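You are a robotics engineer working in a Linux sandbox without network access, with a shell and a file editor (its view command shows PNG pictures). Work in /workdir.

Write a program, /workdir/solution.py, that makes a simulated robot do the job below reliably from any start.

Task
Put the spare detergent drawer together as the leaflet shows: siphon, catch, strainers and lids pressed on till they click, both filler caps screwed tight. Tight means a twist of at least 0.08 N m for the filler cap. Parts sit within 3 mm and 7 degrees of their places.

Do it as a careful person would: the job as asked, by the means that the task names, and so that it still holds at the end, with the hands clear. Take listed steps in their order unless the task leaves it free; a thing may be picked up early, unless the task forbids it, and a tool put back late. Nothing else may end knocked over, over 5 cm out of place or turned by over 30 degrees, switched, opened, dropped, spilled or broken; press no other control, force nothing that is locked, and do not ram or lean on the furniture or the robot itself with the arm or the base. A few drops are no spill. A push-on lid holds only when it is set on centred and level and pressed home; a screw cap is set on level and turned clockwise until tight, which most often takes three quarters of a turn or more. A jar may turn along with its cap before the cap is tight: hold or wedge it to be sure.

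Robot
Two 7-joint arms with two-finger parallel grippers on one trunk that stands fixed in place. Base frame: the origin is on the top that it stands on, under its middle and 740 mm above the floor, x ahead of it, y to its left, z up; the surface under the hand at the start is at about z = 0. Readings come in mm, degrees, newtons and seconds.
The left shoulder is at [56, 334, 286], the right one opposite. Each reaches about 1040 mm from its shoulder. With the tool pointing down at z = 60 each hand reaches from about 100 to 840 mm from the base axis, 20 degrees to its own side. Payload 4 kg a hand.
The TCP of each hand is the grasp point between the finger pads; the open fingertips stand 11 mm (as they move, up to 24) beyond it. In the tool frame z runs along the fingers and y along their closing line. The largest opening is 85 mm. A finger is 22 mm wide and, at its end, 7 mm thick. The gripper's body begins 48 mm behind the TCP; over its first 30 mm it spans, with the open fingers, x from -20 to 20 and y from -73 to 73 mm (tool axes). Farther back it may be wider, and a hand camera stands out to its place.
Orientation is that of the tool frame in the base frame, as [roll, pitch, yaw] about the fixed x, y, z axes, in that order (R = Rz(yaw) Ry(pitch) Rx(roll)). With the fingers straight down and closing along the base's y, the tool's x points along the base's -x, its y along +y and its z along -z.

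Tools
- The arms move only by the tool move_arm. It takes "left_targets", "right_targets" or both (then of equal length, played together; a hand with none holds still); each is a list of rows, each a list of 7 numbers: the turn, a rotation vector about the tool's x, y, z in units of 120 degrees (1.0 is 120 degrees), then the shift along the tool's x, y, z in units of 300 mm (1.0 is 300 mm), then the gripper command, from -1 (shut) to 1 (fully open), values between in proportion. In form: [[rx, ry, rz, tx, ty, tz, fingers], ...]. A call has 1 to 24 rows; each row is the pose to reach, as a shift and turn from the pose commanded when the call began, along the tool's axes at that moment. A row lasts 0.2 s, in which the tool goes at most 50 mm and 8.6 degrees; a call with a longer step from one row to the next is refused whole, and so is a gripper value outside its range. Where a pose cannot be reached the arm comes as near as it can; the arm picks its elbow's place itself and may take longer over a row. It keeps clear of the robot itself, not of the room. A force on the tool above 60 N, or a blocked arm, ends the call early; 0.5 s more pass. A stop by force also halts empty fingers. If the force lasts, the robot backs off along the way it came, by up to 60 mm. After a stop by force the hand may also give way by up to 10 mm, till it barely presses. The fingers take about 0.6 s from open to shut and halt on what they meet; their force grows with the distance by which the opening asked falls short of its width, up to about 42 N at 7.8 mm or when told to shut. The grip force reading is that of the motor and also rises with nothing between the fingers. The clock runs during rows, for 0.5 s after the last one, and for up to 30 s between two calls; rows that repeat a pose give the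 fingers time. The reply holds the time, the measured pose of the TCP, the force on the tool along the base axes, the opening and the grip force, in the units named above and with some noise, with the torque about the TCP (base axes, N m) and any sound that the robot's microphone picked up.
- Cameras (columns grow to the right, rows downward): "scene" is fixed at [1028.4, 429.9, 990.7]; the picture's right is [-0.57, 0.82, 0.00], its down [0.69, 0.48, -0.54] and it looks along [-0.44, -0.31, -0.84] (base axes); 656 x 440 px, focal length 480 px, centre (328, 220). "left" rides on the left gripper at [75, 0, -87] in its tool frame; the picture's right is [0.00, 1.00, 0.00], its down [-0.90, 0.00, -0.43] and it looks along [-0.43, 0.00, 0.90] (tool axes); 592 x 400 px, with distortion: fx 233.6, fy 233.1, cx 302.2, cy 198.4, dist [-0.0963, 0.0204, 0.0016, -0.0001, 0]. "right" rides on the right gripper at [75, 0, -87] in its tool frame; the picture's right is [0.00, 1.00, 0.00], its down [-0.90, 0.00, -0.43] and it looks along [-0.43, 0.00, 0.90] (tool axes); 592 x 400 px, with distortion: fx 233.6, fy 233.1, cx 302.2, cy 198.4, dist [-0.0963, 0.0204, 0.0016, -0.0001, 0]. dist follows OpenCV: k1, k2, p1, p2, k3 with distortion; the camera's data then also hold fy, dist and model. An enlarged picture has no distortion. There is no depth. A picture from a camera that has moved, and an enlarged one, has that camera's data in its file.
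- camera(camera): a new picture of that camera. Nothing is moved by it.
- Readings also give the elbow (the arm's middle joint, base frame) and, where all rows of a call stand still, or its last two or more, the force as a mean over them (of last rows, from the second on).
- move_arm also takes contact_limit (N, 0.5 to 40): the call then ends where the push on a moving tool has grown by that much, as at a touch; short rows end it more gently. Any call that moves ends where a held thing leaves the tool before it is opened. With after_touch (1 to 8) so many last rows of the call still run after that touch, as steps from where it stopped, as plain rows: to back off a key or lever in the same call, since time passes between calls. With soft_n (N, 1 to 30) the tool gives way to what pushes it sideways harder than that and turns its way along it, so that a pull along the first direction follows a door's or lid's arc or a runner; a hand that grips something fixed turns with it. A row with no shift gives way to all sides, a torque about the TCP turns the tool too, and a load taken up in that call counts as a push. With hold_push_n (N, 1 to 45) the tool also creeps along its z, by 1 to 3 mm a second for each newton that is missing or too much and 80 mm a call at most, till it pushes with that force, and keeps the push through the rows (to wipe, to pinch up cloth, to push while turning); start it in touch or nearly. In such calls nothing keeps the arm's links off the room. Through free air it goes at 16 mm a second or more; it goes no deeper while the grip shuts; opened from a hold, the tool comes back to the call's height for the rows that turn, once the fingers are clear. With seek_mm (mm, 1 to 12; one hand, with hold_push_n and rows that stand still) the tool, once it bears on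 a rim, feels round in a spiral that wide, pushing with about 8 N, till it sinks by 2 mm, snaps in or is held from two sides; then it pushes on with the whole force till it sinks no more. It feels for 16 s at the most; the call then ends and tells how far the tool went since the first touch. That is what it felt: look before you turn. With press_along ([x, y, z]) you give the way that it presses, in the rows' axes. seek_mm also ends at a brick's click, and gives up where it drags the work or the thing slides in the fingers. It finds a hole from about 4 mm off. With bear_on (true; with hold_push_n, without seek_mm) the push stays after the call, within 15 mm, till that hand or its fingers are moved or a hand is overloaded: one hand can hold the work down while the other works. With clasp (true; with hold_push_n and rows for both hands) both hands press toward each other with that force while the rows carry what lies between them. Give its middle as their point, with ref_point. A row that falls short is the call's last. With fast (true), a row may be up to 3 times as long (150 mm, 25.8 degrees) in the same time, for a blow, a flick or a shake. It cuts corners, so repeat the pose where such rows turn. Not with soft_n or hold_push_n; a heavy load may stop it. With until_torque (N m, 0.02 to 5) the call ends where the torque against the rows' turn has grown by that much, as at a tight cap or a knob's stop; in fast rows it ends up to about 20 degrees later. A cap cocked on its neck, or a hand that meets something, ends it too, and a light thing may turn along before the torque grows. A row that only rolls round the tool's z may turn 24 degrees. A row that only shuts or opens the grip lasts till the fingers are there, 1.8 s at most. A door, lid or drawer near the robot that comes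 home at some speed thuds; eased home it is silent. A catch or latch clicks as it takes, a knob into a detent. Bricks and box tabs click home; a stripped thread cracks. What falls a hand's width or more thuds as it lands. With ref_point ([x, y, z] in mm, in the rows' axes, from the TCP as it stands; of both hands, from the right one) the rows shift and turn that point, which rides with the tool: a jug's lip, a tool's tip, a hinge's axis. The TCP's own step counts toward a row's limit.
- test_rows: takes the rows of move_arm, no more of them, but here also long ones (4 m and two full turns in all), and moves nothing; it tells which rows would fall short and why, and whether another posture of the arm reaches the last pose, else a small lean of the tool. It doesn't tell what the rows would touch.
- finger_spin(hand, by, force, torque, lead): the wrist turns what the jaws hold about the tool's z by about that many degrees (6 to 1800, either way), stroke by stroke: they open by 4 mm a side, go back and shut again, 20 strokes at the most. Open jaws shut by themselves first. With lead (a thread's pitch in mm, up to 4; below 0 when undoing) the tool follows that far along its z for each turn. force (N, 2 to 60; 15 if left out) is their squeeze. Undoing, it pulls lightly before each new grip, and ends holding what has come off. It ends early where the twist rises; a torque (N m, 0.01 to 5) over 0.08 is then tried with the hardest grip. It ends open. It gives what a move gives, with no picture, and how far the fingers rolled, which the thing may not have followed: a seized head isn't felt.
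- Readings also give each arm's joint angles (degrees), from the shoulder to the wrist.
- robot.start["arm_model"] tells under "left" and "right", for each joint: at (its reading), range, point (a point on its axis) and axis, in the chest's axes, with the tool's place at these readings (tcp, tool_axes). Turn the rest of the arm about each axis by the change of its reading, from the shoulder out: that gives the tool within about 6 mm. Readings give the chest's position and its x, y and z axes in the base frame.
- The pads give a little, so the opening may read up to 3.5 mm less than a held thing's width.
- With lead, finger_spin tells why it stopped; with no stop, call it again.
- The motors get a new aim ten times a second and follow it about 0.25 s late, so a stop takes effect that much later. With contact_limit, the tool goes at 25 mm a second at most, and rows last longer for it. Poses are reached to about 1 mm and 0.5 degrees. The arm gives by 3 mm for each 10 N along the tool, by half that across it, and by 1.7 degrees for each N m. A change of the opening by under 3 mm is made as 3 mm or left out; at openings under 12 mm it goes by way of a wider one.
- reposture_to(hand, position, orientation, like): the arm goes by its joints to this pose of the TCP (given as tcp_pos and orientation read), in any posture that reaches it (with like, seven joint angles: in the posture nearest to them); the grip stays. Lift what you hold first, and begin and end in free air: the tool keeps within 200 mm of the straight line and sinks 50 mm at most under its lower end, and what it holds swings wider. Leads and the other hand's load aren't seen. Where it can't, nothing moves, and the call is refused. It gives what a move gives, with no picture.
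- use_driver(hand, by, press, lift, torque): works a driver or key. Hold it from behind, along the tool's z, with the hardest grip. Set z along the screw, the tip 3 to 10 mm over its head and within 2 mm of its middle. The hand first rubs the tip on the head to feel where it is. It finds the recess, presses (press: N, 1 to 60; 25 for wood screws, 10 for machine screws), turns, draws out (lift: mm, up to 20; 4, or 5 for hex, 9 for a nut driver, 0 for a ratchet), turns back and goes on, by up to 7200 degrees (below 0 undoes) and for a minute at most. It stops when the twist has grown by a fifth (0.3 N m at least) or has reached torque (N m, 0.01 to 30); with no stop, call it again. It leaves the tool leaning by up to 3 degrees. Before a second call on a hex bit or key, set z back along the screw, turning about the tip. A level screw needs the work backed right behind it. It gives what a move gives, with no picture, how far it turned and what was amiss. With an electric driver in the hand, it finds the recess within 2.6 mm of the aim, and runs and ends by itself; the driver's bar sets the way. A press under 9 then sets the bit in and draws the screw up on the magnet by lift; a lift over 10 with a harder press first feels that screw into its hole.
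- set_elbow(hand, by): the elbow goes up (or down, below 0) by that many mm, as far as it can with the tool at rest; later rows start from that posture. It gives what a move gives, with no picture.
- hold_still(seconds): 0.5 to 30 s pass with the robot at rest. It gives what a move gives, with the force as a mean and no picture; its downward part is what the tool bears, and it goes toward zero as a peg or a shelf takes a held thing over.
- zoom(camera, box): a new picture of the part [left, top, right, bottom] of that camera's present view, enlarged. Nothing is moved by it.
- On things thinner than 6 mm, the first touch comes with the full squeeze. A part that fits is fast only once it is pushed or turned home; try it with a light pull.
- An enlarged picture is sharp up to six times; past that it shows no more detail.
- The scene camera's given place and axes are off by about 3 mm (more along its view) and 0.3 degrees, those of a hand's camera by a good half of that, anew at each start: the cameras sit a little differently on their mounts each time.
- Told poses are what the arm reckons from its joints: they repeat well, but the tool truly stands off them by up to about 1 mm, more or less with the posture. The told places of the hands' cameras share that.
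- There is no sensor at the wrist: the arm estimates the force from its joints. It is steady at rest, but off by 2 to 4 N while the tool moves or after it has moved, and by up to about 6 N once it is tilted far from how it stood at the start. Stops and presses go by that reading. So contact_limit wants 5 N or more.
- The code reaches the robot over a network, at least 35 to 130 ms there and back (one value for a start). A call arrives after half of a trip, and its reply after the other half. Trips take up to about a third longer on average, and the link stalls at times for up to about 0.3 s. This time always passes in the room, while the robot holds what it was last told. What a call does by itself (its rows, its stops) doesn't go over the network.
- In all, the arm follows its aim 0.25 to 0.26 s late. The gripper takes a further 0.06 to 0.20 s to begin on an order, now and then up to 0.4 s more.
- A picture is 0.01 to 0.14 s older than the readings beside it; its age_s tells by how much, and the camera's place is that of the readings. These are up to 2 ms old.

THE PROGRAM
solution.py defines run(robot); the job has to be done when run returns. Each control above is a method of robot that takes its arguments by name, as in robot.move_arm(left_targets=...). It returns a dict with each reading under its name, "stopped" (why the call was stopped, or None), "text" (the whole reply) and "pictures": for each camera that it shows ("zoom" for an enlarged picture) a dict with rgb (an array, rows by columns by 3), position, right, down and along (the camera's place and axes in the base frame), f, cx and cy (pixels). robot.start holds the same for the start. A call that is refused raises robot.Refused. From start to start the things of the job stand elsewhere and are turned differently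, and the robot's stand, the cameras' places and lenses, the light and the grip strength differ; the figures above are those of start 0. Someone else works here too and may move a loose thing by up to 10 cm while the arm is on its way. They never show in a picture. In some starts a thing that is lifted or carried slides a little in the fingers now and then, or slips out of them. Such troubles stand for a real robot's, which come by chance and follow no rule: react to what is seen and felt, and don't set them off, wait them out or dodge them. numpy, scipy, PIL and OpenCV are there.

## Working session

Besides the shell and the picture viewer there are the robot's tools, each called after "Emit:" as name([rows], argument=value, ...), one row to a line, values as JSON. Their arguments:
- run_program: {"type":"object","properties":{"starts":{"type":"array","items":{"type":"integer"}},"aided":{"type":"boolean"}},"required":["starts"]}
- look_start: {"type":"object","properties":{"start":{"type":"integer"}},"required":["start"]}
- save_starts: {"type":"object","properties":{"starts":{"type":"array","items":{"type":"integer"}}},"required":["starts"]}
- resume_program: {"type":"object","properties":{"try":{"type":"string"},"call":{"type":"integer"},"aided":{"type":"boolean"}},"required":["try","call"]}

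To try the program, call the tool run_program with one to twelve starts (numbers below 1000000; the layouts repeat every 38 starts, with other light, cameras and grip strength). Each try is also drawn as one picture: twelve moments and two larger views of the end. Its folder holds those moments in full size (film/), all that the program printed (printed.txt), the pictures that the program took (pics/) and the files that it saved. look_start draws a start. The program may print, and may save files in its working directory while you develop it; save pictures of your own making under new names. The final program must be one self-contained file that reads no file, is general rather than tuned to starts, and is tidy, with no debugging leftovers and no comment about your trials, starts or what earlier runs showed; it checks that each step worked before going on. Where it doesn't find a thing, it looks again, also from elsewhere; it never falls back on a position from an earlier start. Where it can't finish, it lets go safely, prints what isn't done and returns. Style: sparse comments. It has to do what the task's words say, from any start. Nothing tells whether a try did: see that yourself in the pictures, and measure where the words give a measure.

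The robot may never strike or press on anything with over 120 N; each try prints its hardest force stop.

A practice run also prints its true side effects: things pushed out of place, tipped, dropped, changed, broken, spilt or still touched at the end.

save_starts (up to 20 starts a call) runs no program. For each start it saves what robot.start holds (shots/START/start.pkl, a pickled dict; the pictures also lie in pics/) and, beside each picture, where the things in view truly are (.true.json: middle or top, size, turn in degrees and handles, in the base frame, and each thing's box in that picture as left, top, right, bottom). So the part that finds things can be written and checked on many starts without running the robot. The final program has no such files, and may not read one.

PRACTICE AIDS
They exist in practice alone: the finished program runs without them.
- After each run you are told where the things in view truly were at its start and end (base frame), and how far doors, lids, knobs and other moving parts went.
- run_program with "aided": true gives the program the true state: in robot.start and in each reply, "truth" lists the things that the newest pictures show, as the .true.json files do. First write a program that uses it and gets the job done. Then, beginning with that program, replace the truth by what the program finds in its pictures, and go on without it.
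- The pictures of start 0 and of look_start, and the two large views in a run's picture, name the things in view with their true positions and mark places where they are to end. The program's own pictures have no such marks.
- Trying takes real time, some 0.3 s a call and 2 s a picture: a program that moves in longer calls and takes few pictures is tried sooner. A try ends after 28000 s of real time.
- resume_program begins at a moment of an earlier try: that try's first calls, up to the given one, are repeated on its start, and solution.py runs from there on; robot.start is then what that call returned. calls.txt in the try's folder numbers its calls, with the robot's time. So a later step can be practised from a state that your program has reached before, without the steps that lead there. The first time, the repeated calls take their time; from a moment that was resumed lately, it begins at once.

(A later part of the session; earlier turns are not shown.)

```bash
cd /workdir; ./trb 056 | cut -c1-150; grep -n "softener lid" runs/056_start547/log.txt | cut -c1-140 | head -30
```

```text
== 056_start509 1168.5 cpu 187.213
 72.8 powder flap has slipped from the left hand
 129.9 fingers closed to 0 mm on the powder flap
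 137.4 right hand has no free way
 141.1 left hand has no free way
 239.3 TROUBLE not found: powder flap
 289.5 right hand has no free way
 290.9 right hand has no free way
 292.2 right hand has no free way
== 056_start517  844.4 cpu 88.7207
== 056_start518  863.8 cpu 130.919
 246.8 softener tank has slipped from the left hand
 567.5 filler cap detergent lid has slipped from the left hand
== 056_start536  936.6 cpu 98.4107
== 056_start545  899.9 cpu 94.1825
== 056_start547 1238.6 cpu 172.466
 121.1 release catch has slipped from the left hand
 397.4 strainer detergent tank has slipped from the left hand
 836.3 filler cap softener lid has slipped from the right hand
 895.0 filler cap softener lid does not sit in the fingers as it should
 988.2 filler cap softener lid does not go into its place
1147.6 filler cap softener lid does not get tight
== 056_start551  820.8 cpu 82.6576
== 056_start560  906.4 cpu 106.283
260: 644.0 #477 take softener lid cost 7 right
263: 662.0   fit130 check_load softener lid s=0.65 n=0.92 d=[0.3 0.5 -0. ] r=[0.  0.1 -0.1]
264: 662.0   fit131 check_load softener lid s=0.65 n=0.92 d=[0.3 0.4 -0.1] r=[0.  0.2 -0.1]
265: 662.0 #491 insert softener lid
267: 668.3   fit132 check_load softener lid s=0.51 n=0.91 d=[0.1 0.7 -0. ] r=[-0.  0. -0.1]
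268: 668.3   fit133 check_load softener lid s=0.51 n=0.91 d=[0.1 0.7 -0.1] r=[-0.  0.1 -0.1]
272: 671.8   fit136 check_load softener lid s=0.50 n=0.92 d=[0.1 0.8 -0. ] r=[0.1 0. -0.1]
273: 671.8   fit137 check_load softener lid s=0.50 n=0.92 d=[0.1 0.7 -0.1] r=[0.1 0. -0.1]
274: 671.8   fit138 check_load softener lid s=0.50 n=0.92 d=[0.1 0.7 -0.1] r=[0.1 0. -0.1]
337: 816.4 #575 take filler cap of the softener lid cost 5 right
343: 831.9 #587 insert filler cap of the softener lid
346: 836.3   TROUBLE the filler cap of the softener lid has slipped from the right hand
347: 836.3 #589 recover filler cap of the softener lid
350: 839.2 #596 take filler cap of the softener lid cost 19 left
357: 885.4 #622 hand_over filler cap of the softener lid
361: 895.0   TROUBLE the filler cap of the softener lid does not sit in the fingers as it should
362: 895.0 #625 recover filler cap of the softener lid
363: 896.8 #626 hand_over filler cap of the softener lid
372: 912.4 #638 insert filler cap of the softener lid
381: 925.6   fit186 check_drawer softener lid s=0.46 n=1.19 d=[-0.2 0.1 0. ] r=[0. 0. 0.1]
387: 928.6   fit191 check_drawer softener lid s=0.52 n=0.88 d=[-0.3 -0.1 0.1] r=[-0. 0. 0.]
409: 988.2   TROUBLE the filler cap of the softener lid does not go into its place
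410: 988.2 #693 recover filler cap of the softener lid
411: 991.2 #695 insert filler cap of the softener lid
416: 992.2   fit196 check_drawer softener lid s=0.12 n=1.17 d=[-0.2 -0.1 -0. ] r=[0. -0. 0.]
422: 995.9   fit201 check_drawer softener lid s=0.12 n=0.87 d=[0.5 0. 0. ] r=[0. -0. 0.]
426:1001.6 #707 screw right filler cap of the softener lid
429:1013.9   fit203 check_drawer softener lid s=0.74 n=1.00 d=[-0.5 -0.  0.1] r=[0.  0. -0.2]
432:1038.8   fit205 check_drawer softener lid s=0.57 n=0.99 d=[-0. -0.2 0.1] r=[-0. -0. -0.]
436:1071.3   fit208 check_drawer softener lid s=0.49 n=1.25 d=[0.1 -0.5 0. ] r=[0. -0. -0.]
```

```bash
cd /workdir; sed -n '275,290p;350,480p' runs/056_start547/log.txt | sed 's/  */ /g; s/ of the [a-z]* [a-z]*//g' | cut -c1-175
```

```text
 671.8 fit139 check_drawer s=0.73 n=2.38 d=[-0.8 -0.1 -0.2] r=[-0. -0. -0.]
 671.8 fit140 check_drawer softener tank s=0.61 n=0.43 d=[0.5 0. -0. ] r=[0. 0. 0.1]
 674.1 #502 cont=18 off [-0.1 0.1 8.1] F [ 0. 0.5 -0.6] M [-0.2, 0.03, 0.05] o 23.9
 675.9 #503 cont=6 off [-0.2 0.2 2.4] F [-0.8 0.7 -2.1] M [-0.06, -0.15, -0.08] o 23.9
 676.8 #504 cont=8 off [-0.7 0.3 2.2] F [-1.4 0.2 2.2] M [-0.14, -0.2, -0.05] o 23.9
 676.8 #504 press right
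 678.8 #505 hold=12 off [-1.1 0.3 1.8] F [-0.7 -1.1 11. ] M [-0.11, -0.04, -0.09] o 23.9
 680.8 #506 move_arm {'heard': 'snap'}
 680.8 #506 hold=20 off [-1.2 0.2 0.8] F [-1.5 -3.3 19.9] M [-0.06, -0.03, -0.1] o 23.9
 682.2 #507 hold=8 off [-1.2 0.2 0.9] F [-0.1 -0.3 7.3] M [0.13, -0.13, -0.1] o 23.9
 684.7 fit141 check_drawer s=0.68 n=3.31 d=[-0.4 -0. 0. ] r=[-0. 0. 0.]
 684.7 fit142 check_drawer softener tank s=0.00 n=0.00 d=[0. 0. 0.] r=[0. 0. 0.]
 684.7 #511 take filler cap cost 7 left
 690.2 scan left filler cap :+0.55 d=[-0.4 -0.3 0.1] a=0
 696.2 fit143 low s=0.60 w=0.51 d=[ 0.4 -0.5 -0.1]
 701.6 fit144 check_load filler cap of s=0.51 n=0.76 d=[-1.7 0.2 -0.1] r=[-0. -0.8 0. ]
 839.2 #596 take filler cap cost 19 left
 839.2 #596 make_way right
 864.7 scan left filler cap :+0.55 d=[ 1. 0.3 -0. ] a=5
 880.4 fit168 low s=0.50 w=0.50 d=[ 1.1 -0.2 -0.1]
 885.4 fit169 check_load filler cap of s=0.45 n=0.92 d=[-0.2 -0.4 -0. ] r=[0. 0. -0.]
 885.4 fit170 check_load filler cap of s=0.50 n=0.96 d=[-0.3 0.2 -2.5] r=[-1.3 0.4 -0.1]
 885.4 fit171 check_load filler cap of s=0.50 n=0.96 d=[-0.3 0.2 -2.5] r=[-1.3 0.4 -0. ]
 885.4 #622 hand_over filler cap
 895.0 fit172 check_load filler cap of s=0.27 n=0.92 d=[-0. 0.1 0.1] r=[-0. -0. -0.]
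 895.0 fit173 check_load filler cap of s=0.26 n=0.96 d=[-1.2 0.1 2.6] r=[-1.4 0.3 -0.6]
 895.0 fit174 check_load filler cap of s=0.31 n=1.08 d=[-2. -1.1 3.9] r=[-13.4 2.8 -5.8]
 895.0 TROUBLE the filler cap does not sit in the fingers as it should
 895.0 #625 recover filler cap
 896.8 #626 hand_over filler cap
 897.8 fit175 check_load filler cap of s=0.26 n=0.92 d=[-0. 0.1 0.2] r=[-0. -0. -0.]
 897.8 fit176 check_load filler cap of s=0.27 n=0.96 d=[-1.2 0. 2.6] r=[-1.4 0.3 -0.6]
 897.8 fit177 check_load filler cap of s=0.30 n=1.09 d=[-2.2 -1.4 3.8] r=[-8.8 2. -3.6]
 904.1 fit178 hand_over filler cap of s=0.42 n=0.82 d=[1. 0.2 -1.4] r=[0.2 0. 0.2]
 906.5 fit179 hand_over filler cap of s=0.44 n=0.75 d=[0.7 0.4 -0.5] r=[0.2 0. 0.1]
 912.4 fit180 check_load filler cap of s=0.38 n=0.80 d=[-0.2 -0.1 -0.3] r=[0.1 -0.2 -0.1]
 912.4 fit181 check_load filler cap of s=0.49 n=0.80 d=[-0.4 2.1 -2.5] r=[0.7 -1.3 -0.7]
 912.4 fit182 check_load filler cap of s=0.51 n=0.79 d=[-0.4 1.8 -2.1] r=[0.9 -2.3 -1.6]
 912.4 #638 insert filler cap
 912.4 #638 make_way left
 917.1 REFUSED reposture_to it found no way there; nothing moved
 917.1 TROUBLE reposture_to was refused: it found no way there; nothing moved
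 917.1 REFUSED reposture_to it found no way there; nothing moved
 917.1 TROUBLE reposture_to was refused: it found no way there; nothing moved
 925.6 fit183 check_load filler cap of s=0.52 n=0.79 d=[-0.8 0.1 -0.1] r=[0.1 1. 0. ]
 925.6 fit184 check_load filler cap of s=0.55 n=0.80 d=[0.3 0.2 -1.6] r=[-1.7 -1.8 -0. ]
 925.6 fit185 check_drawer s=0.66 n=2.98 d=[-1.7 -1.7 0. ] r=[-0. -0. -0.]
 925.6 fit186 check_drawer softener lid s=0.46 n=1.19 d=[-0.2 0.1 0. ] r=[0. 0. 0.1]
 928.6 #647 cont=18 off [ 0.3 -0.7 17.7] F [-0.4 0.1 -1.3] M [-0.15, -0.12, 0.04] o 34.1
 928.6 fit187 check_load filler cap of s=0.49 n=0.79 d=[-0.7 0.2 -0.2] r=[0.2 1.1 0. ]
 928.6 fit188 check_load filler cap of s=0.53 n=0.80 d=[0.3 0.2 -1.6] r=[-1.6 -1.2 -0.1]
 928.6 fit189 check_load filler cap of s=0.53 n=0.80 d=[0.3 0.2 -1.6] r=[-1.6 -1.3 -0.1]
 928.6 fit190 check_drawer s=0.66 n=2.49 d=[0.4 0.2 0.1] r=[-0. -0. 0.1]
 928.6 fit191 check_drawer softener lid s=0.52 n=0.88 d=[-0.3 -0.1 0.1] r=[-0. 0. 0.]
 930.8 #651 cont=18 off [-0. -0.1 12.4] F [ 0.3 0.7 -0.5] M [-0.2, 0.03, -0.04] o 34.1
 932.6 #652 cont=6 off [-0.1 -0.2 7.3] F [-0.8 -0.8 2.6] M [0.08, 0.0, -0.06] o 34.1
 935.7 #654 cont=6 off [0.4 0.9 7. ] F [0.1 0.6 3.2] M [-0.11, 0.01, 0.05] o 34.1
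 938.5 #656 cont=6 off [-0.6 -0.1 7.4] F [ 0.5 -1.4 -0.4] M [0.35, -0.26, 0.0] o 33.5
 942.6 #659 cont=6 off [-0.5 -1.5 10.9] F [-1.4 0.5 0. ] M [-0.18, -0.33, 0.05] o 33.5
 945.1 #661 cont=6 off [-0.1 1.3 11.3] F [1.2 0. 0.8] M [-0.15, 0.1, -0.11] o 33.5
 948.0 #663 cont=6 off [ 1. -0.8 10.1] F [-1.7 0.6 -0.4] M [-0.21, -0.31, 0.0] o 33.5
 950.7 #665 cont=6 off [ 0.2 1.5 11.5] F [0.1 2.1 1. ] M [-0.31, -0.13, -0.02] o 33.5
 953.6 #667 cont=6 off [ 0.5 -1.5 7.2] F [ 0. 0.3 -0.1] M [-0.06, -0.1, 0.06] o 33.5
 956.3 #669 cont=6 off [ 1.5 -0.2 7.2] F [-0.2 -2.7 3. ] M [0.11, 0.07, 0.05] o 33.5
 959.9 #672 cont=6 off [-2.2 0.7 7.5] F [ 0.4 -1.8 1.2] M [-0.05, -0.02, 0.03] o 33.5
 962.6 #674 cont=6 off [-0.3 1.9 7.1] F [-0.9 -1.3 2.9] M [0.02, -0.15, 0.02] o 33.5
 965.2 #676 cont=6 off [-1.6 -1.8 7.3] F [ 1.7 -0.5 2.1] M [0.04, -0.21, -0.02] o 33.5
 968.0 #678 cont=6 off [1.8 2.1 7.4] F [-2.2 1.7 1.5] M [-0.29, -0.07, -0.01] o 33.5
 971.7 #681 cont=6 off [ 0.6 -4.1 7.3] F [-0.5 0.1 0.8] M [-0.36, -0.08, 0.08] o 33.5
 974.3 #683 cont=6 off [ 0.3 -2.3 7.2] F [-1.6 -0.7 2.9] M [-0.31, -0.03, -0.06] o 33.5
 977.0 #685 cont=6 off [-2. 0.5 7.7] F [0. 0. 0.1] M [-0.07, 0.0, 0.01] o 33.5
 979.9 #687 cont=6 off [-0.8 1. 7.2] F [ 1.1 0.3 -0.3] M [-0.17, 0.09, 0.06] o 33.5
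 982.5 #689 cont=6 off [1.8 0.5 7.2] F [ 0.1 -0.3 1.7] M [-0.1, -0.07, 0.06] o 33.5
 985.4 #691 cont=6 off [ 1.6 -1.8 7.2] F [-0.3 -1.2 2.8] M [-0.05, -0.1, 0.05] o 33.5
 988.2 #693 cont=6 off [0.8 3.2 7.1] F [-1.4 -0.2 1.6] M [-0.2, -0.05, -0.09] o 33.5
 988.2 TROUBLE the filler cap does not go into its place
 988.2 #693 recover filler cap
 991.2 #695 insert filler cap
 992.2 fit192 check_load filler cap of s=0.42 n=0.78 d=[-0.6 0.4 -0.1] r=[-0.1 0.4 -0. ]
 992.2 fit193 check_load filler cap of s=0.69 n=0.76 d=[0.5 0.2 -2. ] r=[-1.1 1.4 -0.1]
 992.2 fit194 check_drawer s=0.49 n=2.98 d=[0.1 -2.6 -0. ] r=[0. -0. 0.9]
 992.2 fit195 check_drawer s=0.48 n=2.98 d=[0.1 -2.7 0.1] r=[0. -0. 1.]
 992.2 fit196 check_drawer softener lid s=0.12 n=1.17 d=[-0.2 -0.1 -0. ] r=[0. -0. 0.]
 995.9 #701 cont=18 off [-0.2 -0.2 18.2] F [ 1.1 2. -1.5] M [-0.36, 0.08, 0.0] o 33.5
 995.9 fit197 check_load filler cap of s=0.66 n=0.77 d=[-0. -0. -0.] r=[-0.3 0. -0. ]
 995.9 fit198 check_load filler cap of s=0.67 n=0.77 d=[0. -0. -0.] r=[-0.5 0.1 -0.1]
 995.9 fit199 check_drawer s=0.53 n=2.65 d=[-0.2 0.1 -0. ] r=[-0. 0. 0.1]
 995.9 fit200 check_drawer s=0.53 n=2.65 d=[-0.2 0.1 -0. ] r=[-0. 0. 0.1]
 995.9 fit201 check_drawer softener lid s=0.12 n=0.87 d=[0.5 0. 0. ] r=[0. -0. 0.]
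 998.4 #705 cont=18 off [-0.2 -0. 12.6] F [-0.1 0.3 -1.9] M [-0.11, -0.12, -0.03] o 33.5
1000.2 #706 cont=6 off [-0. 0.1 6.4] F [-0.3 -0.1 -1.5] M [-0.04, -0.04, 0.01] o 33.5
1001.6 #707 cont=8 off [-0.7 0. 5. ] F [-0.2 1.7 0.2] M [-0.37, 0.03, -0.01] o 33.5
1001.6 #707 screw right filler cap
1013.9 #709 finger_spin {'fingers rolled': 180.0, 'strokes': 2}
1013.9 fit202 check_drawer s=0.72 n=2.61 d=[-3.1 1.1 0.3] r=[0. -0. -1.2]
1013.9 fit203 check_drawer softener lid s=0.74 n=1.00 d=[-0.5 -0. 0.1] r=[0. 0. -0.2]
1038.8 #712 finger_spin {'heard': 'pop', 'fingers rolled': 180.0, 'strokes': 3}
1038.8 fit204 check_drawer s=0.68 n=2.61 d=[-1.1 -0.8 0.3] r=[0. 0. -0.1]
1038.8 fit205 check_drawer softener lid s=0.57 n=0.99 d=[-0. -0.2 0.1] r=[-0. -0. -0.]
1071.3 #715 finger_spin the grip shut on nothing {'fingers rolled': 147.0, 'strokes': 3}
1071.3 fit206 check_drawer s=0.47 n=2.89 d=[0.6 -0.6 -0.1] r=[0. 0. 1.9]
1071.3 fit207 check_drawer s=0.69 n=2.90 d=[7.8 -2.4 -0.1] r=[0. 0. 2.]
1071.3 fit208 check_drawer softener lid s=0.49 n=1.25 d=[0.1 -0.5 0. ] r=[0. -0. -0.]
1071.3 #717 is_tight right
1075.2 #719 hold=15 off [247.4 256.1 110.6] F [-1.5 -5.7 16.2] M [-0.31, 0.1, -0.03] o 0.0
1076.4 #720 hold=15 off [247.4 256.4 110.6] F [ 0.2 -4.2 14.8] M [-0.29, 0.12, -0.03] o 0.0
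1077.6 #721 hold=15 off [247.3 256.7 110.7] F [-0.6 -4. 15.4] M [-0.38, -0.02, -0.04] o 0.0
1078.8 #722 move_arm stopped in row 3 (right hand): the held thing left the tool 
1078.8 #722 hold=15 off [247.8 256.9 111.3] F [-0.6 0.3 -0.4] M [-0.34, -0.09, -0.05] o 0.0
1080.0 #723 hold=15 off [247.7 257.7 110.7] F [-1.2 -5.2 14.9] M [-0.41, 0.16, -0.14] o 0.0
1081.2 #724 hold=15 off [247.8 258.1 110.7] F [-0.3 -3.8 15.3] M [-0.17, 0.07, -0.11] o 0.0
1082.5 #725 hold=15 off [247.7 258.3 110.5] F [-1.5 -3.8 14.1] M [-0.42, -0.06, -0.09] o 0.0
1083.9 #726 hold=1 off [247.9 257.4 111.3] F [0.5 1. 1.8] M [-0.18, -0.02, -0.09] o 0.0
1087.3 #728 finger_spin the jaws are shut, and hold nothing {'fingers rolled': 0.0, 'strokes': 0}
1087.3 fit209 check_drawer s=0.75 n=2.74 d=[0.5 0.8 -0.1] r=[0. -0. -0.]
1087.3 fit210 check_drawer softener lid s=0.43 n=1.19 d=[-0. 0. 0.] r=[0. 0. -0.1]
1087.3 #730 is_tight right
1090.6 #732 hold=15 off [247.5 257.8 110.5] F [-2.2 -5.9 15.4] M [-0.36, -0.15, 0.01] o 0.0
1091.8 #733 hold=15 off [247.6 258.1 110.5] F [-2.3 -4.1 15.2] M [-0.4, -0.07, 0.02] o 0.0
1093.0 #734 hold=15 off [248. 258.6 110.4] F [-0.7 -4.1 14.9] M [-0.27, 0.09, 0.11] o 0.0
1094.2 #735 hold=15 off [248. 258.9 110.5] F [-2.2 -5. 15.8] M [-0.16, -0.13, 0.08] o 0.0
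1095.5 #736 hold=15 off [248.2 258.8 110.5] F [-0.1 -4.3 15.7] M [-0.1, 0.15, 0.16] o 0.0
1096.7 #737 hold=15 off [248.3 258.9 110.5] F [-0.7 -3.6 13.4] M [0.03, -0.02, 0.12] o 0.0
1097.9 #738 hold=15 off [248.3 259. 110.5] F [ 0.8 -2.8 14.1] M [-0.31, 0.2, 0.07] o 0.0
1099.3 #739 hold=1 off [247.9 258.3 111.3] F [0.3 1.1 2. ] M [-0.2, 0.02, 0.0] o 0.0
1103.0 #741 finger_spin the jaws are shut, and hold nothing {'fingers rolled': 0.0, 'strokes': 0}
1103.0 fit211 check_drawer s=0.76 n=2.64 d=[0.3 1.6 -0.2] r=[0. -0. -0.3]
1103.0 fit212 check_drawer softener lid s=0.56 n=1.08 d=[0.3 0.8 0. ] r=[0. -0. -0.2]
1103.0 #743 is_tight right
1106.3 #745 hold=15 off [247.8 257.6 110.5] F [-1.2 -4.4 15.2] M [-0.34, 0.07, 0.01] o 0.0
1107.5 #746 hold=15 off [247.9 257.7 110.5] F [-1.9 -3. 14.3] M [-0.32, -0.15, 0.03] o 0.0
1108.7 #747 hold=15 off [248.1 257.9 110.5] F [ 0.2 -4.4 14.2] M [-0.21, 0.2, -0.01] o 0.0
1110.0 #748 hold=15 off [248.3 258.1 110.5] F [-2.2 -5.6 14.5] M [-0.2, -0.05, -0.13] o 0.0
1111.2 #749 hold=15 off [248.4 258.1 110.7] F [-1.7 -3.6 15.3] M [-0.44, -0.02, 0.02] o 0.0
1112.4 #750 hold=15 off [248.6 258.2 110.7] F [-1.3 -4.3 13.8] M [-0.14, -0.03, 0.05] o 0.0
1113.6 #751 hold=15 off [248.7 258.3 110.6] F [ 0. -3.3 15.6] M [-0.39, 0.11, 0.12] o 0.0
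1115.0 #752 hold=1 off [248.4 257.7 111.2] F [1.1 1.6 1.9] M [-0.32, 0.11, -0.03] o 0.0
1119.0 #754 finger_spin the jaws are shut, and hold nothing {'fingers rolled': 0.0, 'strokes': 0}
1119.0 fit213 check_drawer s=0.74 n=2.32 d=[-0.4 0.2 -0.1] r=[0. -0. 0.1]
1119.0 fit214 check_drawer softener lid s=0.61 n=0.66 d=[-0.2 0.2 0. ] r=[0. 0. -0.]
1119.0 #756 is_tight right
1122.2 #758 hold=15 off [247.7 257.3 110.4] F [-1.5 -3.8 14.7] M [-0.46, -0.02, 0.07] o 0.0
1123.5 #759 hold=15 off [247.8 257.4 110.5] F [-0.1 -4.8 15.1] M [-0.3, 0.18, 0.12] o 0.0
1124.7 #760 hold=15 off [247.9 257.6 110.5] F [ 0.5 -4.2 16.2] M [-0.35, 0.16, -0.02] o 0.0
1125.9 #761 hold=15 off [248. 257.8 110.5] F [-1.5 -3.3 14.8] M [-0.47, 0.03, 0.01] o 0.0
1127.1 #762 hold=15 off [248.3 257.9 110.4] F [-1.5 -4.9 15.4] M [-0.03, 0.04, 0.13] o 0.0
1128.3 #763 hold=15 off [248.3 257.9 110.4] F [-2. -4.9 16.3] M [-0.21, -0.1, 0.14] o 0.0
```

```bash
cd /workdir; sed -n 150,400p src/h_sight.py
```

```text
        """Measure the things next to a tumbled one, which it may have knocked aside."""
        for other in self.things:
            if other.known and other.base is None and not other.tumbled:
                group, shape = self.built() if other is self.tray else ([other], other.shape)
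                if thing.shape.boxes.at(thing.T).gap(shape.boxes.at(other.T), 30.0)[0] < 30:
                    stayed, *moved = (fit(shape, other.T, [view], spread((by, by, 0), (0, 0, 40 * by / shape.reach)),
                                          None, self.room.screens(group)) for by in (0.7, 4, 12))
                    best = max(moved, key=lambda found: found.score)
                    if best.seen > 0.3 and best.score > max(stayed.score + 0.12, 0.45):
                        other.put(best.T)

    def calibrate(self, hand):
        """Find how the camera sits on its mount from where it sees the open finger pads."""
        pads = pad_shape(85)
        views = [hand.look(apply(hand.T, solid.points * (1.3, 1, 1) + 3 * s * Y))
                 for solid, s in zip(pads.solids, (1, -1))]
        links = Shape([block(30, (44 * s, 63 * s), (-50, -28)) for s in (1, -1)], step=20)
        for view in views:
            view.blockers = [(links, hand.T)]
        found = max((fit(pads, hand.T @ pose(p=(x, 0, z)), views, spread(1.5, 0.1))
                     for x in (-2, 2) for z in (-5, -2.5, 0, 2.5, 5)), key=lambda found: found.score)
        hand.calibrated = found.score > 0.7
        if hand.calibrated:
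            hand.mount = inverse(views[0].told) @ hand.T @ inverse(found.T) @ views[0].T

    def overview(self):
        """Whole pictures from all three cameras."""
        height, width = self.robot.start['pictures']['scene']['rgb'].shape[:2]
        picture = self.robot.zoom(camera='scene', box=[0, 0, width, height])['pictures']['zoom']
        arms = [piece for hand in self.hands for piece in hand.blockers()]
        scene = View(picture, blockers=arms, balance=table_balance(View(picture, blockers=arms)))
        return [hand.look() for hand in self.hands] + [scene]

    def find_large(self):
        views = self.overview()
        for thing in (self.leaflet, self.tray):
            if not thing.known:
                masks = [uncovered(view, self.room.screens()) for view in views]
                guesses = sightings(thing.kind, views, masks, most=12)
                fits = [self.identify(thing, views, T, wobble=3.0) for T in guesses]
                best = max((found for found in fits if found.score > 0.43), key=lambda found: found.worth, default=None)
                if best is None or best.worth < LIKELY:
                    return
                thing.put(best.T)
                thing.trust = 1.0
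                self.room.take_in(thing)

    def check_ends(self, views):
        """Settle which way round the tray stands by its fittings alone."""
        tray, prior = self.tray, spread((3, 3, 0), (0, 0, 1.5))
        ways = [self.measure(tray, views, prior, tray.T @ pose(turn(Z, angle)), wobble=1.0).T for angle in (0, 180)]
        screens = self.room.screens([tray])
        fits = [fit(tray_fittings(), T, views, spread(0.3), None, screens + [(tray.shape, T)], 1.0) for T in ways]
        tray.put(ways[np.argmax([found.score for found in fits])])

    def guesses(self, thing, whole, mask):
        """Poses at which a view may show a thing; one that has tumbled may lie in any way, and on other things."""
        if not thing.tumbled:
            return sightings(thing.kind, [whole], [mask])
        unlike = [t for t in self.things if t.kind.tint is not thing.kind.tint and t is not self.block]
        mask = uncovered(whole, self.room.screens(unlike))
        spot = functools.partial(sightings, thing.kind, [whole], [mask], len(thing.kind.rests))
        raised, others = [T for level in (25, 45, 66) for T in spot(4, level)], self.room.obstacles(clutter=False)
        return spot(10) + [T for T in raised if thing.shape.boxes.at(T).gap(others)[0] < 12]

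    def scan(self, hand, whole, things):
        """Find things in a hand's view, the large ones first; those that were known are found anew or lost."""
        close_up = functools.cache(lambda x, y, z, size: hand.look(np.array([x, y, z]) + CORNERS * (size, size, 20)))
        for group in ([t for t in things if t.kind.is_small == small] for small in (False, True)):
            former = [(thing, thing.T, thing.trust) for thing in group if thing.known]
            guesses = [(thing, twisted(T, np.r_[0, 0, 0, 0, 0, angle], thing.middle))
                       for thing, T, _ in former for angle in (0, np.pi)]
            for thing in group:
                thing.forget()
                thing.looks += 1
            mask = uncovered(whole, self.room.screens()) if group else None
            for thing in {thing.kind: thing for thing in group}.values():
                guesses += [(thing, T) for T in self.guesses(thing, whole, mask)]
            fits = []
            for thing, T in guesses:
                centre = np.round(apply(T, thing.shape.middle) / 20) * 20
                view = close_up(*centre, 50 if thing.kind.is_small else 110)
                fits.append((self.identify(thing, [view], T), thing.kind, view))
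            for found, kind, view in sorted(fits, key=lambda entry: -entry[0].worth * entry[0].seen ** 0.5):
                thing = next((t for t in group if t.kind is kind and not t.known), None)
                if thing and thing.tumbled and found.worth > LIKELY:
                    found = self.reconsider(thing, found, view)
                knocked = thing and thing.tumbled and found.worth > SURE
                shoved = [t for t in self.things if knocked and t.kind.tint is not kind.tint]
                overlap = -kind.shape.boxes.at(found.T).gap(self.room.obstacles(*shoved, clutter=False))[0]
                before = sum(trust for old, T, trust in former if old.kind is kind
                             and np.linalg.norm(apply(T, kind.shape.middle) - apply(found.T, kind.shape.middle)) < 8)
                if thing and overlap < 8 and (found.worth > LIKELY or before > SURE and found.score > self.SHARP):
                    thing.put(found.T)
                    thing.trust = before + found.worth
                    self.room.take_in(thing)
                    if thing.tumbled:
                        thing.glimpses.append((view, found.T))
                        self.remeasure(thing, whole)

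    def lookout(self, spots, weights, heights):
        """The free hand, tool pose and posture that bring most of some weighted spots into view."""
        room, random, choices = self.room, np.random.default_rng(int(weights.sum() * 1e3)), []
        for hand in (hand for hand in self.hands if hand.load is None):
            count = 400
            tools = np.tile(np.eye(4), (count, 1, 1))
            tools[:, :3, :3] = Rotation.from_euler('xyz', random.uniform((160, -20, 0), (200, 20, 360), (count, 3)),
                                                   degrees=True).as_matrix()
            tools[:, :2, 3] = spots[random.choice(len(spots), count, p=weights / weights.sum()), :2]
            tools[:, :3, 3] += np.c_[random.normal(0, 150, (count, 2)), random.uniform(*heights, count)]
            gripper = hand.boxes().at(tools)
            cost, q = room.postures(hand, tools)
            cost[np.minimum(gripper.gap(room.tall()), room.wall_gap(gripper, False)) < 18] = np.inf
            view, screens = View(hand.lens), room.screens()
            for k in np.flatnonzero(cost < 4)[:25]:
                view.T, view.blockers = tools[k] @ CAMERA, hand.blockers(q[k]) + hand.other.blockers()
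                gain = weights @ self.in_sight(view, spots, screens)
                choices.append((gain / (8 + cost[k] + np.abs(q[k] - hand.q).max() / 25), hand, tools[k], q[k]))
        if not choices:
            raise Trouble('there is no place to look from')
        return max(choices, key=lambda choice: choice[0])[1:]

    def in_sight(self, view, spots, screens):
        """How well a view shows each spot, from 0 to 1."""
        seen = view.sees(spots, screens) & view.inside(view.project(spots), 25)
        return seen * np.clip((SIGHT - np.linalg.norm(spots - view.eye, axis=1)) / 250, 0, 1)

    def search(self, wanted, centre, radius, heights, views):
        """Look from one new place after another, adding to the views so far, until the wanted things are found."""
        spots = table_grid(40) + 10 * Z
        weights = 1 / (1 + (np.linalg.norm(spots - centre, axis=1) / radius) ** 4)
        weights *= np.min([np.linalg.norm(spots - hand.arm.shoulder, axis=1) for hand in self.hands], 0) < 1050
        for attempt in range(16):
            if all(thing.trust > SURE for thing in wanted):
                break
            screens = self.room.screens()
            unseen = weights * np.prod([1 - 0.8 * self.in_sight(view, spots, screens) for view in views], 0)
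            unseen *= 1 if any(not thing.known for thing in wanted) else 0.01
            for thing in (t for t in wanted if t.known and t.trust <= SURE):
                unseen += 2 * (np.linalg.norm((spots - thing.middle)[:, :2], axis=1) < thing.shape.reach + 40)
            hand, T, q = self.lookout(spots, unseen * (1 + 1e-3 * attempt), heights)
            try:
                self.travel(hand, T, q)
            except Trouble:
                continue
            views.append(self.look_round(hand))
            for thing in wanted:
                if thing.tumbled and thing.trust < SURE - 0.025 * attempt:
                    thing.forget()
                thing.tumbled |= attempt > 6 and not thing.known
        if not all(thing.known for thing in wanted):
            raise Trouble('not found: ' + ', '.join(thing.name for thing in wanted if not thing.known))

    def look_round(self, hand):
        if not hand.calibrated and hand.opening > 84:
            self.calibrate(hand)
        view = hand.look()
        if not self.tray.known:
            self.find_large()
        else:
            doubtful = [t for t in self.things if t.known and t.trust <= SURE and t.base is None
                        and self.in_sight(view, around(t.shape, t.T, 0), self.room.screens([t])).mean() > 0.3]
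            self.scan(hand, view, [t for t in self.things if t.local is None] + doubtful)
        return view

    def survey(self):
        """Find everything on the table."""
        for hand in self.hands:
            hand.set_fingers(85)
            hand.feel(shifted(hand.T, max(420 - hand.T[2, 3], 0) * Z))
            hand.balance = table_balance(hand.look())
            self.calibrate(hand)
        self.find_large()
        self.search([self.tray], np.mean([hand.T[:3, 3] for hand in self.hands], 0) * (1, 1, 0), 450, (330, 440), [])
        views = [self.look_round(hand) for hand in self.hands]
        with contextlib.suppress(Trouble):  # what is missing is looked for again when it is needed
            self.search(self.parts, self.tray.middle, 450, (330, 440), views)
        self.check_ends(views)
        for view in views:
            self.note_clutter(view)
        for a, b in itertools.combinations(self.parts, 2):
            if a.kind is b.kind and a.known and b.known and (a.middle - b.middle) @ (a.home - b.home)[:3, 3] < 0:
                a.local, b.local = b.local, a.local

    def note_clutter(self, view):
        """Keep clear of whatever else is brightly coloured; wood and floor tiles are not."""
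        spots = table_grid(25) + 20 * Z
        pixels = view.project(spots)
        mask = cv2.erode(uncovered(view, self.room.screens()).astype(np.float32), np.ones((13, 13)))
        gaudy = (chroma(view.colours(pixels, 2.5))[1] > 0.25) & (sample(mask, pixels) > 0.5)
        gaudy &= (self.in_sight(view, spots, ()) > 0) & (balls(spots[:, None], 0).gap(self.room.obstacles(), 40.0) > 25)
        if gaudy.any():
            self.room.clutter.append(balls(spots[gaudy], 24))

    def check_load(self, hand):
        """See how the held part sits in the fingers: as it was taken, unless it has clearly slid."""
        part, axes = hand.load, hand.T[:3, :3]
        views, start = [hand.look(around(part.shape, part.T, 10))], hand.T @ part.gripped
        firm = spread((1.2, 0.3, 0.15), (0.5, 1.2, 0.5), axes @ np.c_[np.cross(Y, part.sure), Y, part.sure])
        found = self.measure(part, views, firm, start)
        fall = unit(-Z + axes[:, 1] * axes[2, 1])
        for doubt, good in ((1, 0.85), (3, 0.5)):
            if found.score < good:
                prior = np.c_[spread((doubt, 0.3, doubt), (1, 8 * doubt, 1), axes), np.r_[4 * fall, 0, 0, 0]]
                slid = self.measure(part, views, prior, start)
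                if slid.score > found.score + (0.03 if part.mishaps else 0.12):
                    found, part.gripped = slid, inverse(hand.T) @ slid.T
        if found.score < 0.3:
            raise Trouble(f'the {part.name} does not sit in the fingers as it should')
        self.note_hold(part, found, views)

    def note_hold(self, part, found, views):
        part.put(found.T, part.base)
        if self.is_reversed(part, found, views):
            part.put(self.measure(part, views, spread(0.5, 0.3), found.T @ part.kind.flip).T, part.base)
            part.gripped = part.local
            raise Trouble(f'the {part.name} is the other way round')

    def built(self):
        """The things that make up the drawer so far, and their shape in the tray's frame."""
        built = [t for t in self.things if t is self.tray or t.fast and (t.parent.fast or t.parent is self.tray)]
        return built, Shape.joined([(t.shape, (inverse(self.tray.T) @ t.T)[:3, 3]) for t in built])

    def check_drawer(self, hand, part):
        """Measure the drawer as far as it is built, and then what the part goes on."""
        tray, parent, mouth = self.tray, part.parent, part.home[:3, 3] + part.entry * Z
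        views = [hand.look(mouth + CORNERS * (size, size, 10)) for size in (110, 45)]
        built, drawer = self.built()
        screens, best = self.room.screens(built), Fit(tray.T)
        for shift, swing in ((1.5, 0.7), (8, 5)):
            prior = spread((shift, shift, 0.5), (0.15, 0.15, swing))
            found = fit(drawer, levelled(tray.T), views, prior, white if len(built) < 4 else None, screens)
            best = found if found.score > best.score + 0.05 else best
            if best.score > 0.55:
                break
        if best.score < 0.35:
            views, prior = self.overview(), spread((12, 12, 0), (0, 0, 8))
            starts = [shifted(tray.T, step) for step in table_grid(35, (-105, 106), (-105, 106))]
            fits = [fit(drawer, levelled(T), views, prior, None, screens, wobble=3.0) for T in starts]
            tray.put(max(fits, key=lambda found: found.score).T)
            raise Trouble('the drawer is not where it was')
        tray.put(best.T)
        if parent is not tray:
            found = self.measure(parent, views, spread((0.5, 0.5, 0.1), (0, 0, 0.2)))
            if found.score > 0.5:
                tray.put(found.T @ inverse(parent.T) @ tray.T)
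```

```bash
cd /workdir; sed -n '490,540p' runs/056_start547/log.txt | sed 's/  */ /g; s/ of the [a-z]* [a-z]*//g' | cut -c1-165 | grep -v "fit[0-9]* check_drawer"; grep -l "'pop'" runs/*/log.txt | tr '\n' ' '; echo; grep -h finger_spin runs/05[256]*/log.txt | sed 's/^ *[0-9.]* *#[0-9]* //; s/[0-9.]*, .strokes.*//' | sort | uniq -c | sort -rn; cat dev/crops.py | head -20
```

```text
1141.0 #774 hold=15 off [247.6 257.9 110.3] F [-1. -4.9 15.5] M [-0.34, -0.11, 0.08] o 0.0
1142.3 #775 hold=15 off [247.7 258.3 110.3] F [-1.4 -5.4 13.3] M [-0.22, -0.1, 0.05] o 0.0
1143.5 #776 hold=15 off [247.8 258.2 110.2] F [-1.3 -3.4 15.3] M [-0.25, -0.05, 0.07] o 0.0
1144.7 #777 hold=15 off [247.9 258.4 110.3] F [-1.9 -4.6 13.7] M [-0.02, -0.1, 0.13] o 0.0
1146.1 #778 hold=1 off [248.1 258.2 110.8] F [-0.3 1.3 2.1] M [-0.25, -0.05, 0.07] o 0.0
1147.6 TROUBLE the filler cap does not get tight
1147.6 #779 recover filler cap
1148.4 #780 take filler cap cost 8 right
1153.2 fit217 low s=0.58 w=0.36 d=[-0. 1.2 -4.1]
1158.4 fit218 check_load filler cap of s=0.56 n=0.80 d=[0. -0.1 -0.1] r=[-0.2 -0.5 0. ]
1158.4 fit219 check_load filler cap of s=0.63 n=0.80 d=[-0.5 0. -0.9] r=[-0.2 -0.1 0.1]
1158.4 #790 insert filler cap
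1159.6 fit220 check_load filler cap of s=0.58 n=0.80 d=[0. -0.1 -0.1] r=[-0.1 -0.5 0. ]
1159.6 fit221 check_load filler cap of s=0.63 n=0.80 d=[-0.5 0. -0.9] r=[-0.2 -0.1 0.1]
1162.5 #796 cont=18 off [ 0.2 0.2 17.9] F [-0.2 1.7 1.4] M [-0.39, -0.15, -0.04] o 34.1
1162.5 fit224 check_load filler cap of s=0.60 n=0.80 d=[0. -0.1 -0.1] r=[-0.1 -0.5 0. ]
1162.5 fit225 check_load filler cap of s=0.65 n=0.80 d=[-0.5 0. -0.8] r=[-0.2 -0.1 0.1]
1164.4 #800 cont=18 off [-0. 0.1 12.2] F [ 0.4 -0.1 -0.1] M [-0.14, 0.03, 0.01] o 34.1
1166.3 #801 cont=6 off [0.2 0. 5.3] F [ 0.3 -0.2 -0.9] M [-0.12, -0.04, 0.05] o 34.1
1167.3 #802 cont=8 off [-0.1 -0. 0.7] F [-1.1 0.4 2.4] M [-0.15, -0.15, 0.08] o 34.1
1167.3 #802 screw right filler cap
1180.2 #804 finger_spin the twist at the wrist rose to the torque asked for {'fingers rolled': 2.0, 'strokes': 2}
1180.2 #806 is_tight right
1184.2 #808 hold=15 off [261.5 260.9 94.7] F [-0.9 -4.1 14.6] M [-0.4, 0.11, 0.02] o 33.5
1185.4 #809 hold=15 off [261.7 262.1 94.5] F [-2.4 -3.5 16. ] M [-0.29, -0.05, 0.3] o 33.5
1186.6 #810 hold=15 off [261.8 262.6 94.5] F [-1.4 -1.9 15.2] M [-0.15, 0.0, 0.48] o 33.5
1188.0 #811 hold=1 off [261.6 261.8 94.9] F [1.5 2.1 1.5] M [-0.06, 0.08, 0.19] o 33.5
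1190.3 #815 take drawer front cost 8 left
1190.3 #815 make_way right
1204.2 scan left drawer fron:+0.67 d=[-0.8 -1.1 0. ] a=0
1210.1 fit233 low s=0.71 w=0.67 d=[-0.1 -0.6 -0. ]
1215.5 fit234 check_load drawer front s=0.56 n=0.45 d=[-0.3 0.2 0. ] r=[-0.1 0.2 0.1]
1215.5 fit235 check_load drawer front s=0.62 n=0.43 d=[-0.5 1. -2.8] r=[-2.1 0.4 -0.1]
1215.5 #834 insert drawer front
1221.8 fit236 check_load drawer front s=0.67 n=0.45 d=[0.3 -0.3 -0. ] r=[-0.1 -0.3 0.2]
1221.8 fit237 check_load drawer front s=0.68 n=0.45 d=[0.3 -0.5 -0.2] r=[-0.2 -0.4 0.2]
1226.1 #841 cont=18 off [ 0. -0.4 54.1] F [-1. 1.4 -1.2] M [0.0, -0.36, 0.33] o 12.0
1226.1 fit239 check_load drawer front s=0.67 n=0.45 d=[0.2 -0.6 -0. ] r=[-0.4 -0.2 0.1]
1226.1 fit240 check_load drawer front s=0.68 n=0.45 d=[0. -0.8 -0.7] r=[0.1 -0.4 0.1]
1229.2 #845 cont=18 off [-0. 0.1 23. ] F [ 0.3 1. -0.9] M [0.1, -0.12, 0.05] o 12.0
runs/028_start85/log.txt runs/056_start547/log.txt 
    127 finger_spin the twist at the wrist rose to the torque asked for {'fingers rolled': 
    127 finger_spin  {'fingers rolled': 
      4 finger_spin the jaws are shut, and hold nothing {'fingers rolled': 
      1 finger_spin the grip shut on nothing {'fingers rolled': 
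      1 finger_spin  {'heard': 'pop', 'fingers rolled': 
# crops round a point from the whole pictures of a try: RUN a b x y z half [n]
exec(open('/workdir/dev/replay.py').read())
ims=[]
for spec in sys.argv[1:]:
    R,a,b,x,y,z,h,n=spec.split(','); R='/workdir/runs/'+R; P=np.array([float(x),float(y),float(z)]); mine=[]
    for g in groups(R,int(a),int(b)):
        try: v=View(pic(R,g[0]))
        except Exception as e: continue
        u=v.project(P[None])[0]; r=int(float(h)*v.f/np.linalg.norm(v.eye-P))
        im=cv2.copyMakeBorder(np.clip(v.rgb,0,255).astype(np.uint8)[:,:,::-1],r,r,r,r,cv2.BORDER_CONSTANT)
        if v.inside(u[None],10)[0] and len(mine)<int(n):
            x,y=u.astype(int)+r; c=cv2.resize(im[y-r:y+r,x-r:x+r],(200,200),interpolation=cv2.INTER_CUBIC).copy(); cv2.putText(c,str(g[0]),(2,14),0,.5,(0,255,255),1); mine.append(c)
    ims+=mine
sheet(ims,6,1)
```

```bash
cd /workdir; python3 - <<'E'
import cv2,numpy as np
R='runs/056_start547/'
ims=[cv2.imread(R+f'fit{n:03d}.jpg') for n in (184,188,191,193,198,201,203,205,208)]
ims=[cv2.resize(i,(500,338)) for i in ims]
cv2.imwrite('/tmp/m.png',np.vstack([np.hstack(ims[i:i+3]) for i in (0,3,6)]))
E
grep -n "^def cap\|^def lid\|filler" -A12 src/b_parts.py | sed -n 1,70p
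```

```text
209:def lid_kind(length, tint):
210-    plug = np.vstack([oblong(43, length - 7, 7), oblong(43, length - 7, 2), oblong(39, length - 7, 0)])
211-    top = np.vstack([oblong(48.4 - a, length - 1.6 - b, z) for a, b in ((0, 6), (2, 2), (6, 0)) for z in (7.3, 9.7)])
212-    shape = Shape([Solid(top, 0.8), Solid(plug), lathe([(24, 8), (24, 21.3), (22, 22.5)])], [(circle(18, 22.5), Z)])
213-    neck, plate, places = (0, 24, (11, 21)), (50, 130, (7, 10)), (0, -45, 45)
214-    zones = [(neck, Y, Z, (12,), (0,), 0, 45), (neck, Y, Z, (12,), (0,), 0.7, 45, (45, 90, 135)),
215-             (plate, X, Z, (1.5,), places, 3), (plate, X, -Z, (-15,), places, 1, 30),
216-             (((8, 21), 130, (0, 10.5)), Z, X, (10,), places[1:], 5, 30)]
217-    return Kind(shape, tint, 2, (-Z, Z, (-6, 0, 7)), zones, mouth=(circle(20.5, 22.5), circle(9, 22.5)), waist=8.5)
218-
219-
220:def cap_kind():
221-    shape = Shape([lathe([(34, 0), (34, 12.8), (31.4, 16)])], [(circle(24.3, 0), -Z)], 2)
222-    line = (35, 0, (0, 14))
223-    zones = [(line, X, Z, (1.8,)), (line, X, -Z, (-14.2,)), (line, X, Y, (-9,)),
224-             (line, X, Z, (7,), (0,), AWKWARD, 15), (line, X, -Z, (-8,), (0,), AWKWARD, 15)]
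225-    return Kind(shape, white, 24, (-Z, Z, -Y), zones, mouth=(circle(29, 0), circle(20, 0)))
226-
227-
228-def front_kind():
229-    solids = [block(180, (-12, 0), (0, 74), 2), block(112, (-26, -9), (0, 12), 2)]
230-    for x in (55, -55):
231-        solids += [block((x - 8, x + 8), (-2, 14), (39, 46), 0.8), peg(8, 8, 41, 18.3, (x, 9.3))]
232-    edges = (120, (-10, -2), (0, 74))
--
328:        *(Thing(f'filler cap of the {lid.name}', cap, lid, (0, 0, 12.6), 9.9, (0.9, 0.9), 'screw') for lid in lids),
329-        Thing('drawer front', front_kind(), tray, (0, -117.4, 1), 20.7, (1.0, 0.8))]
```

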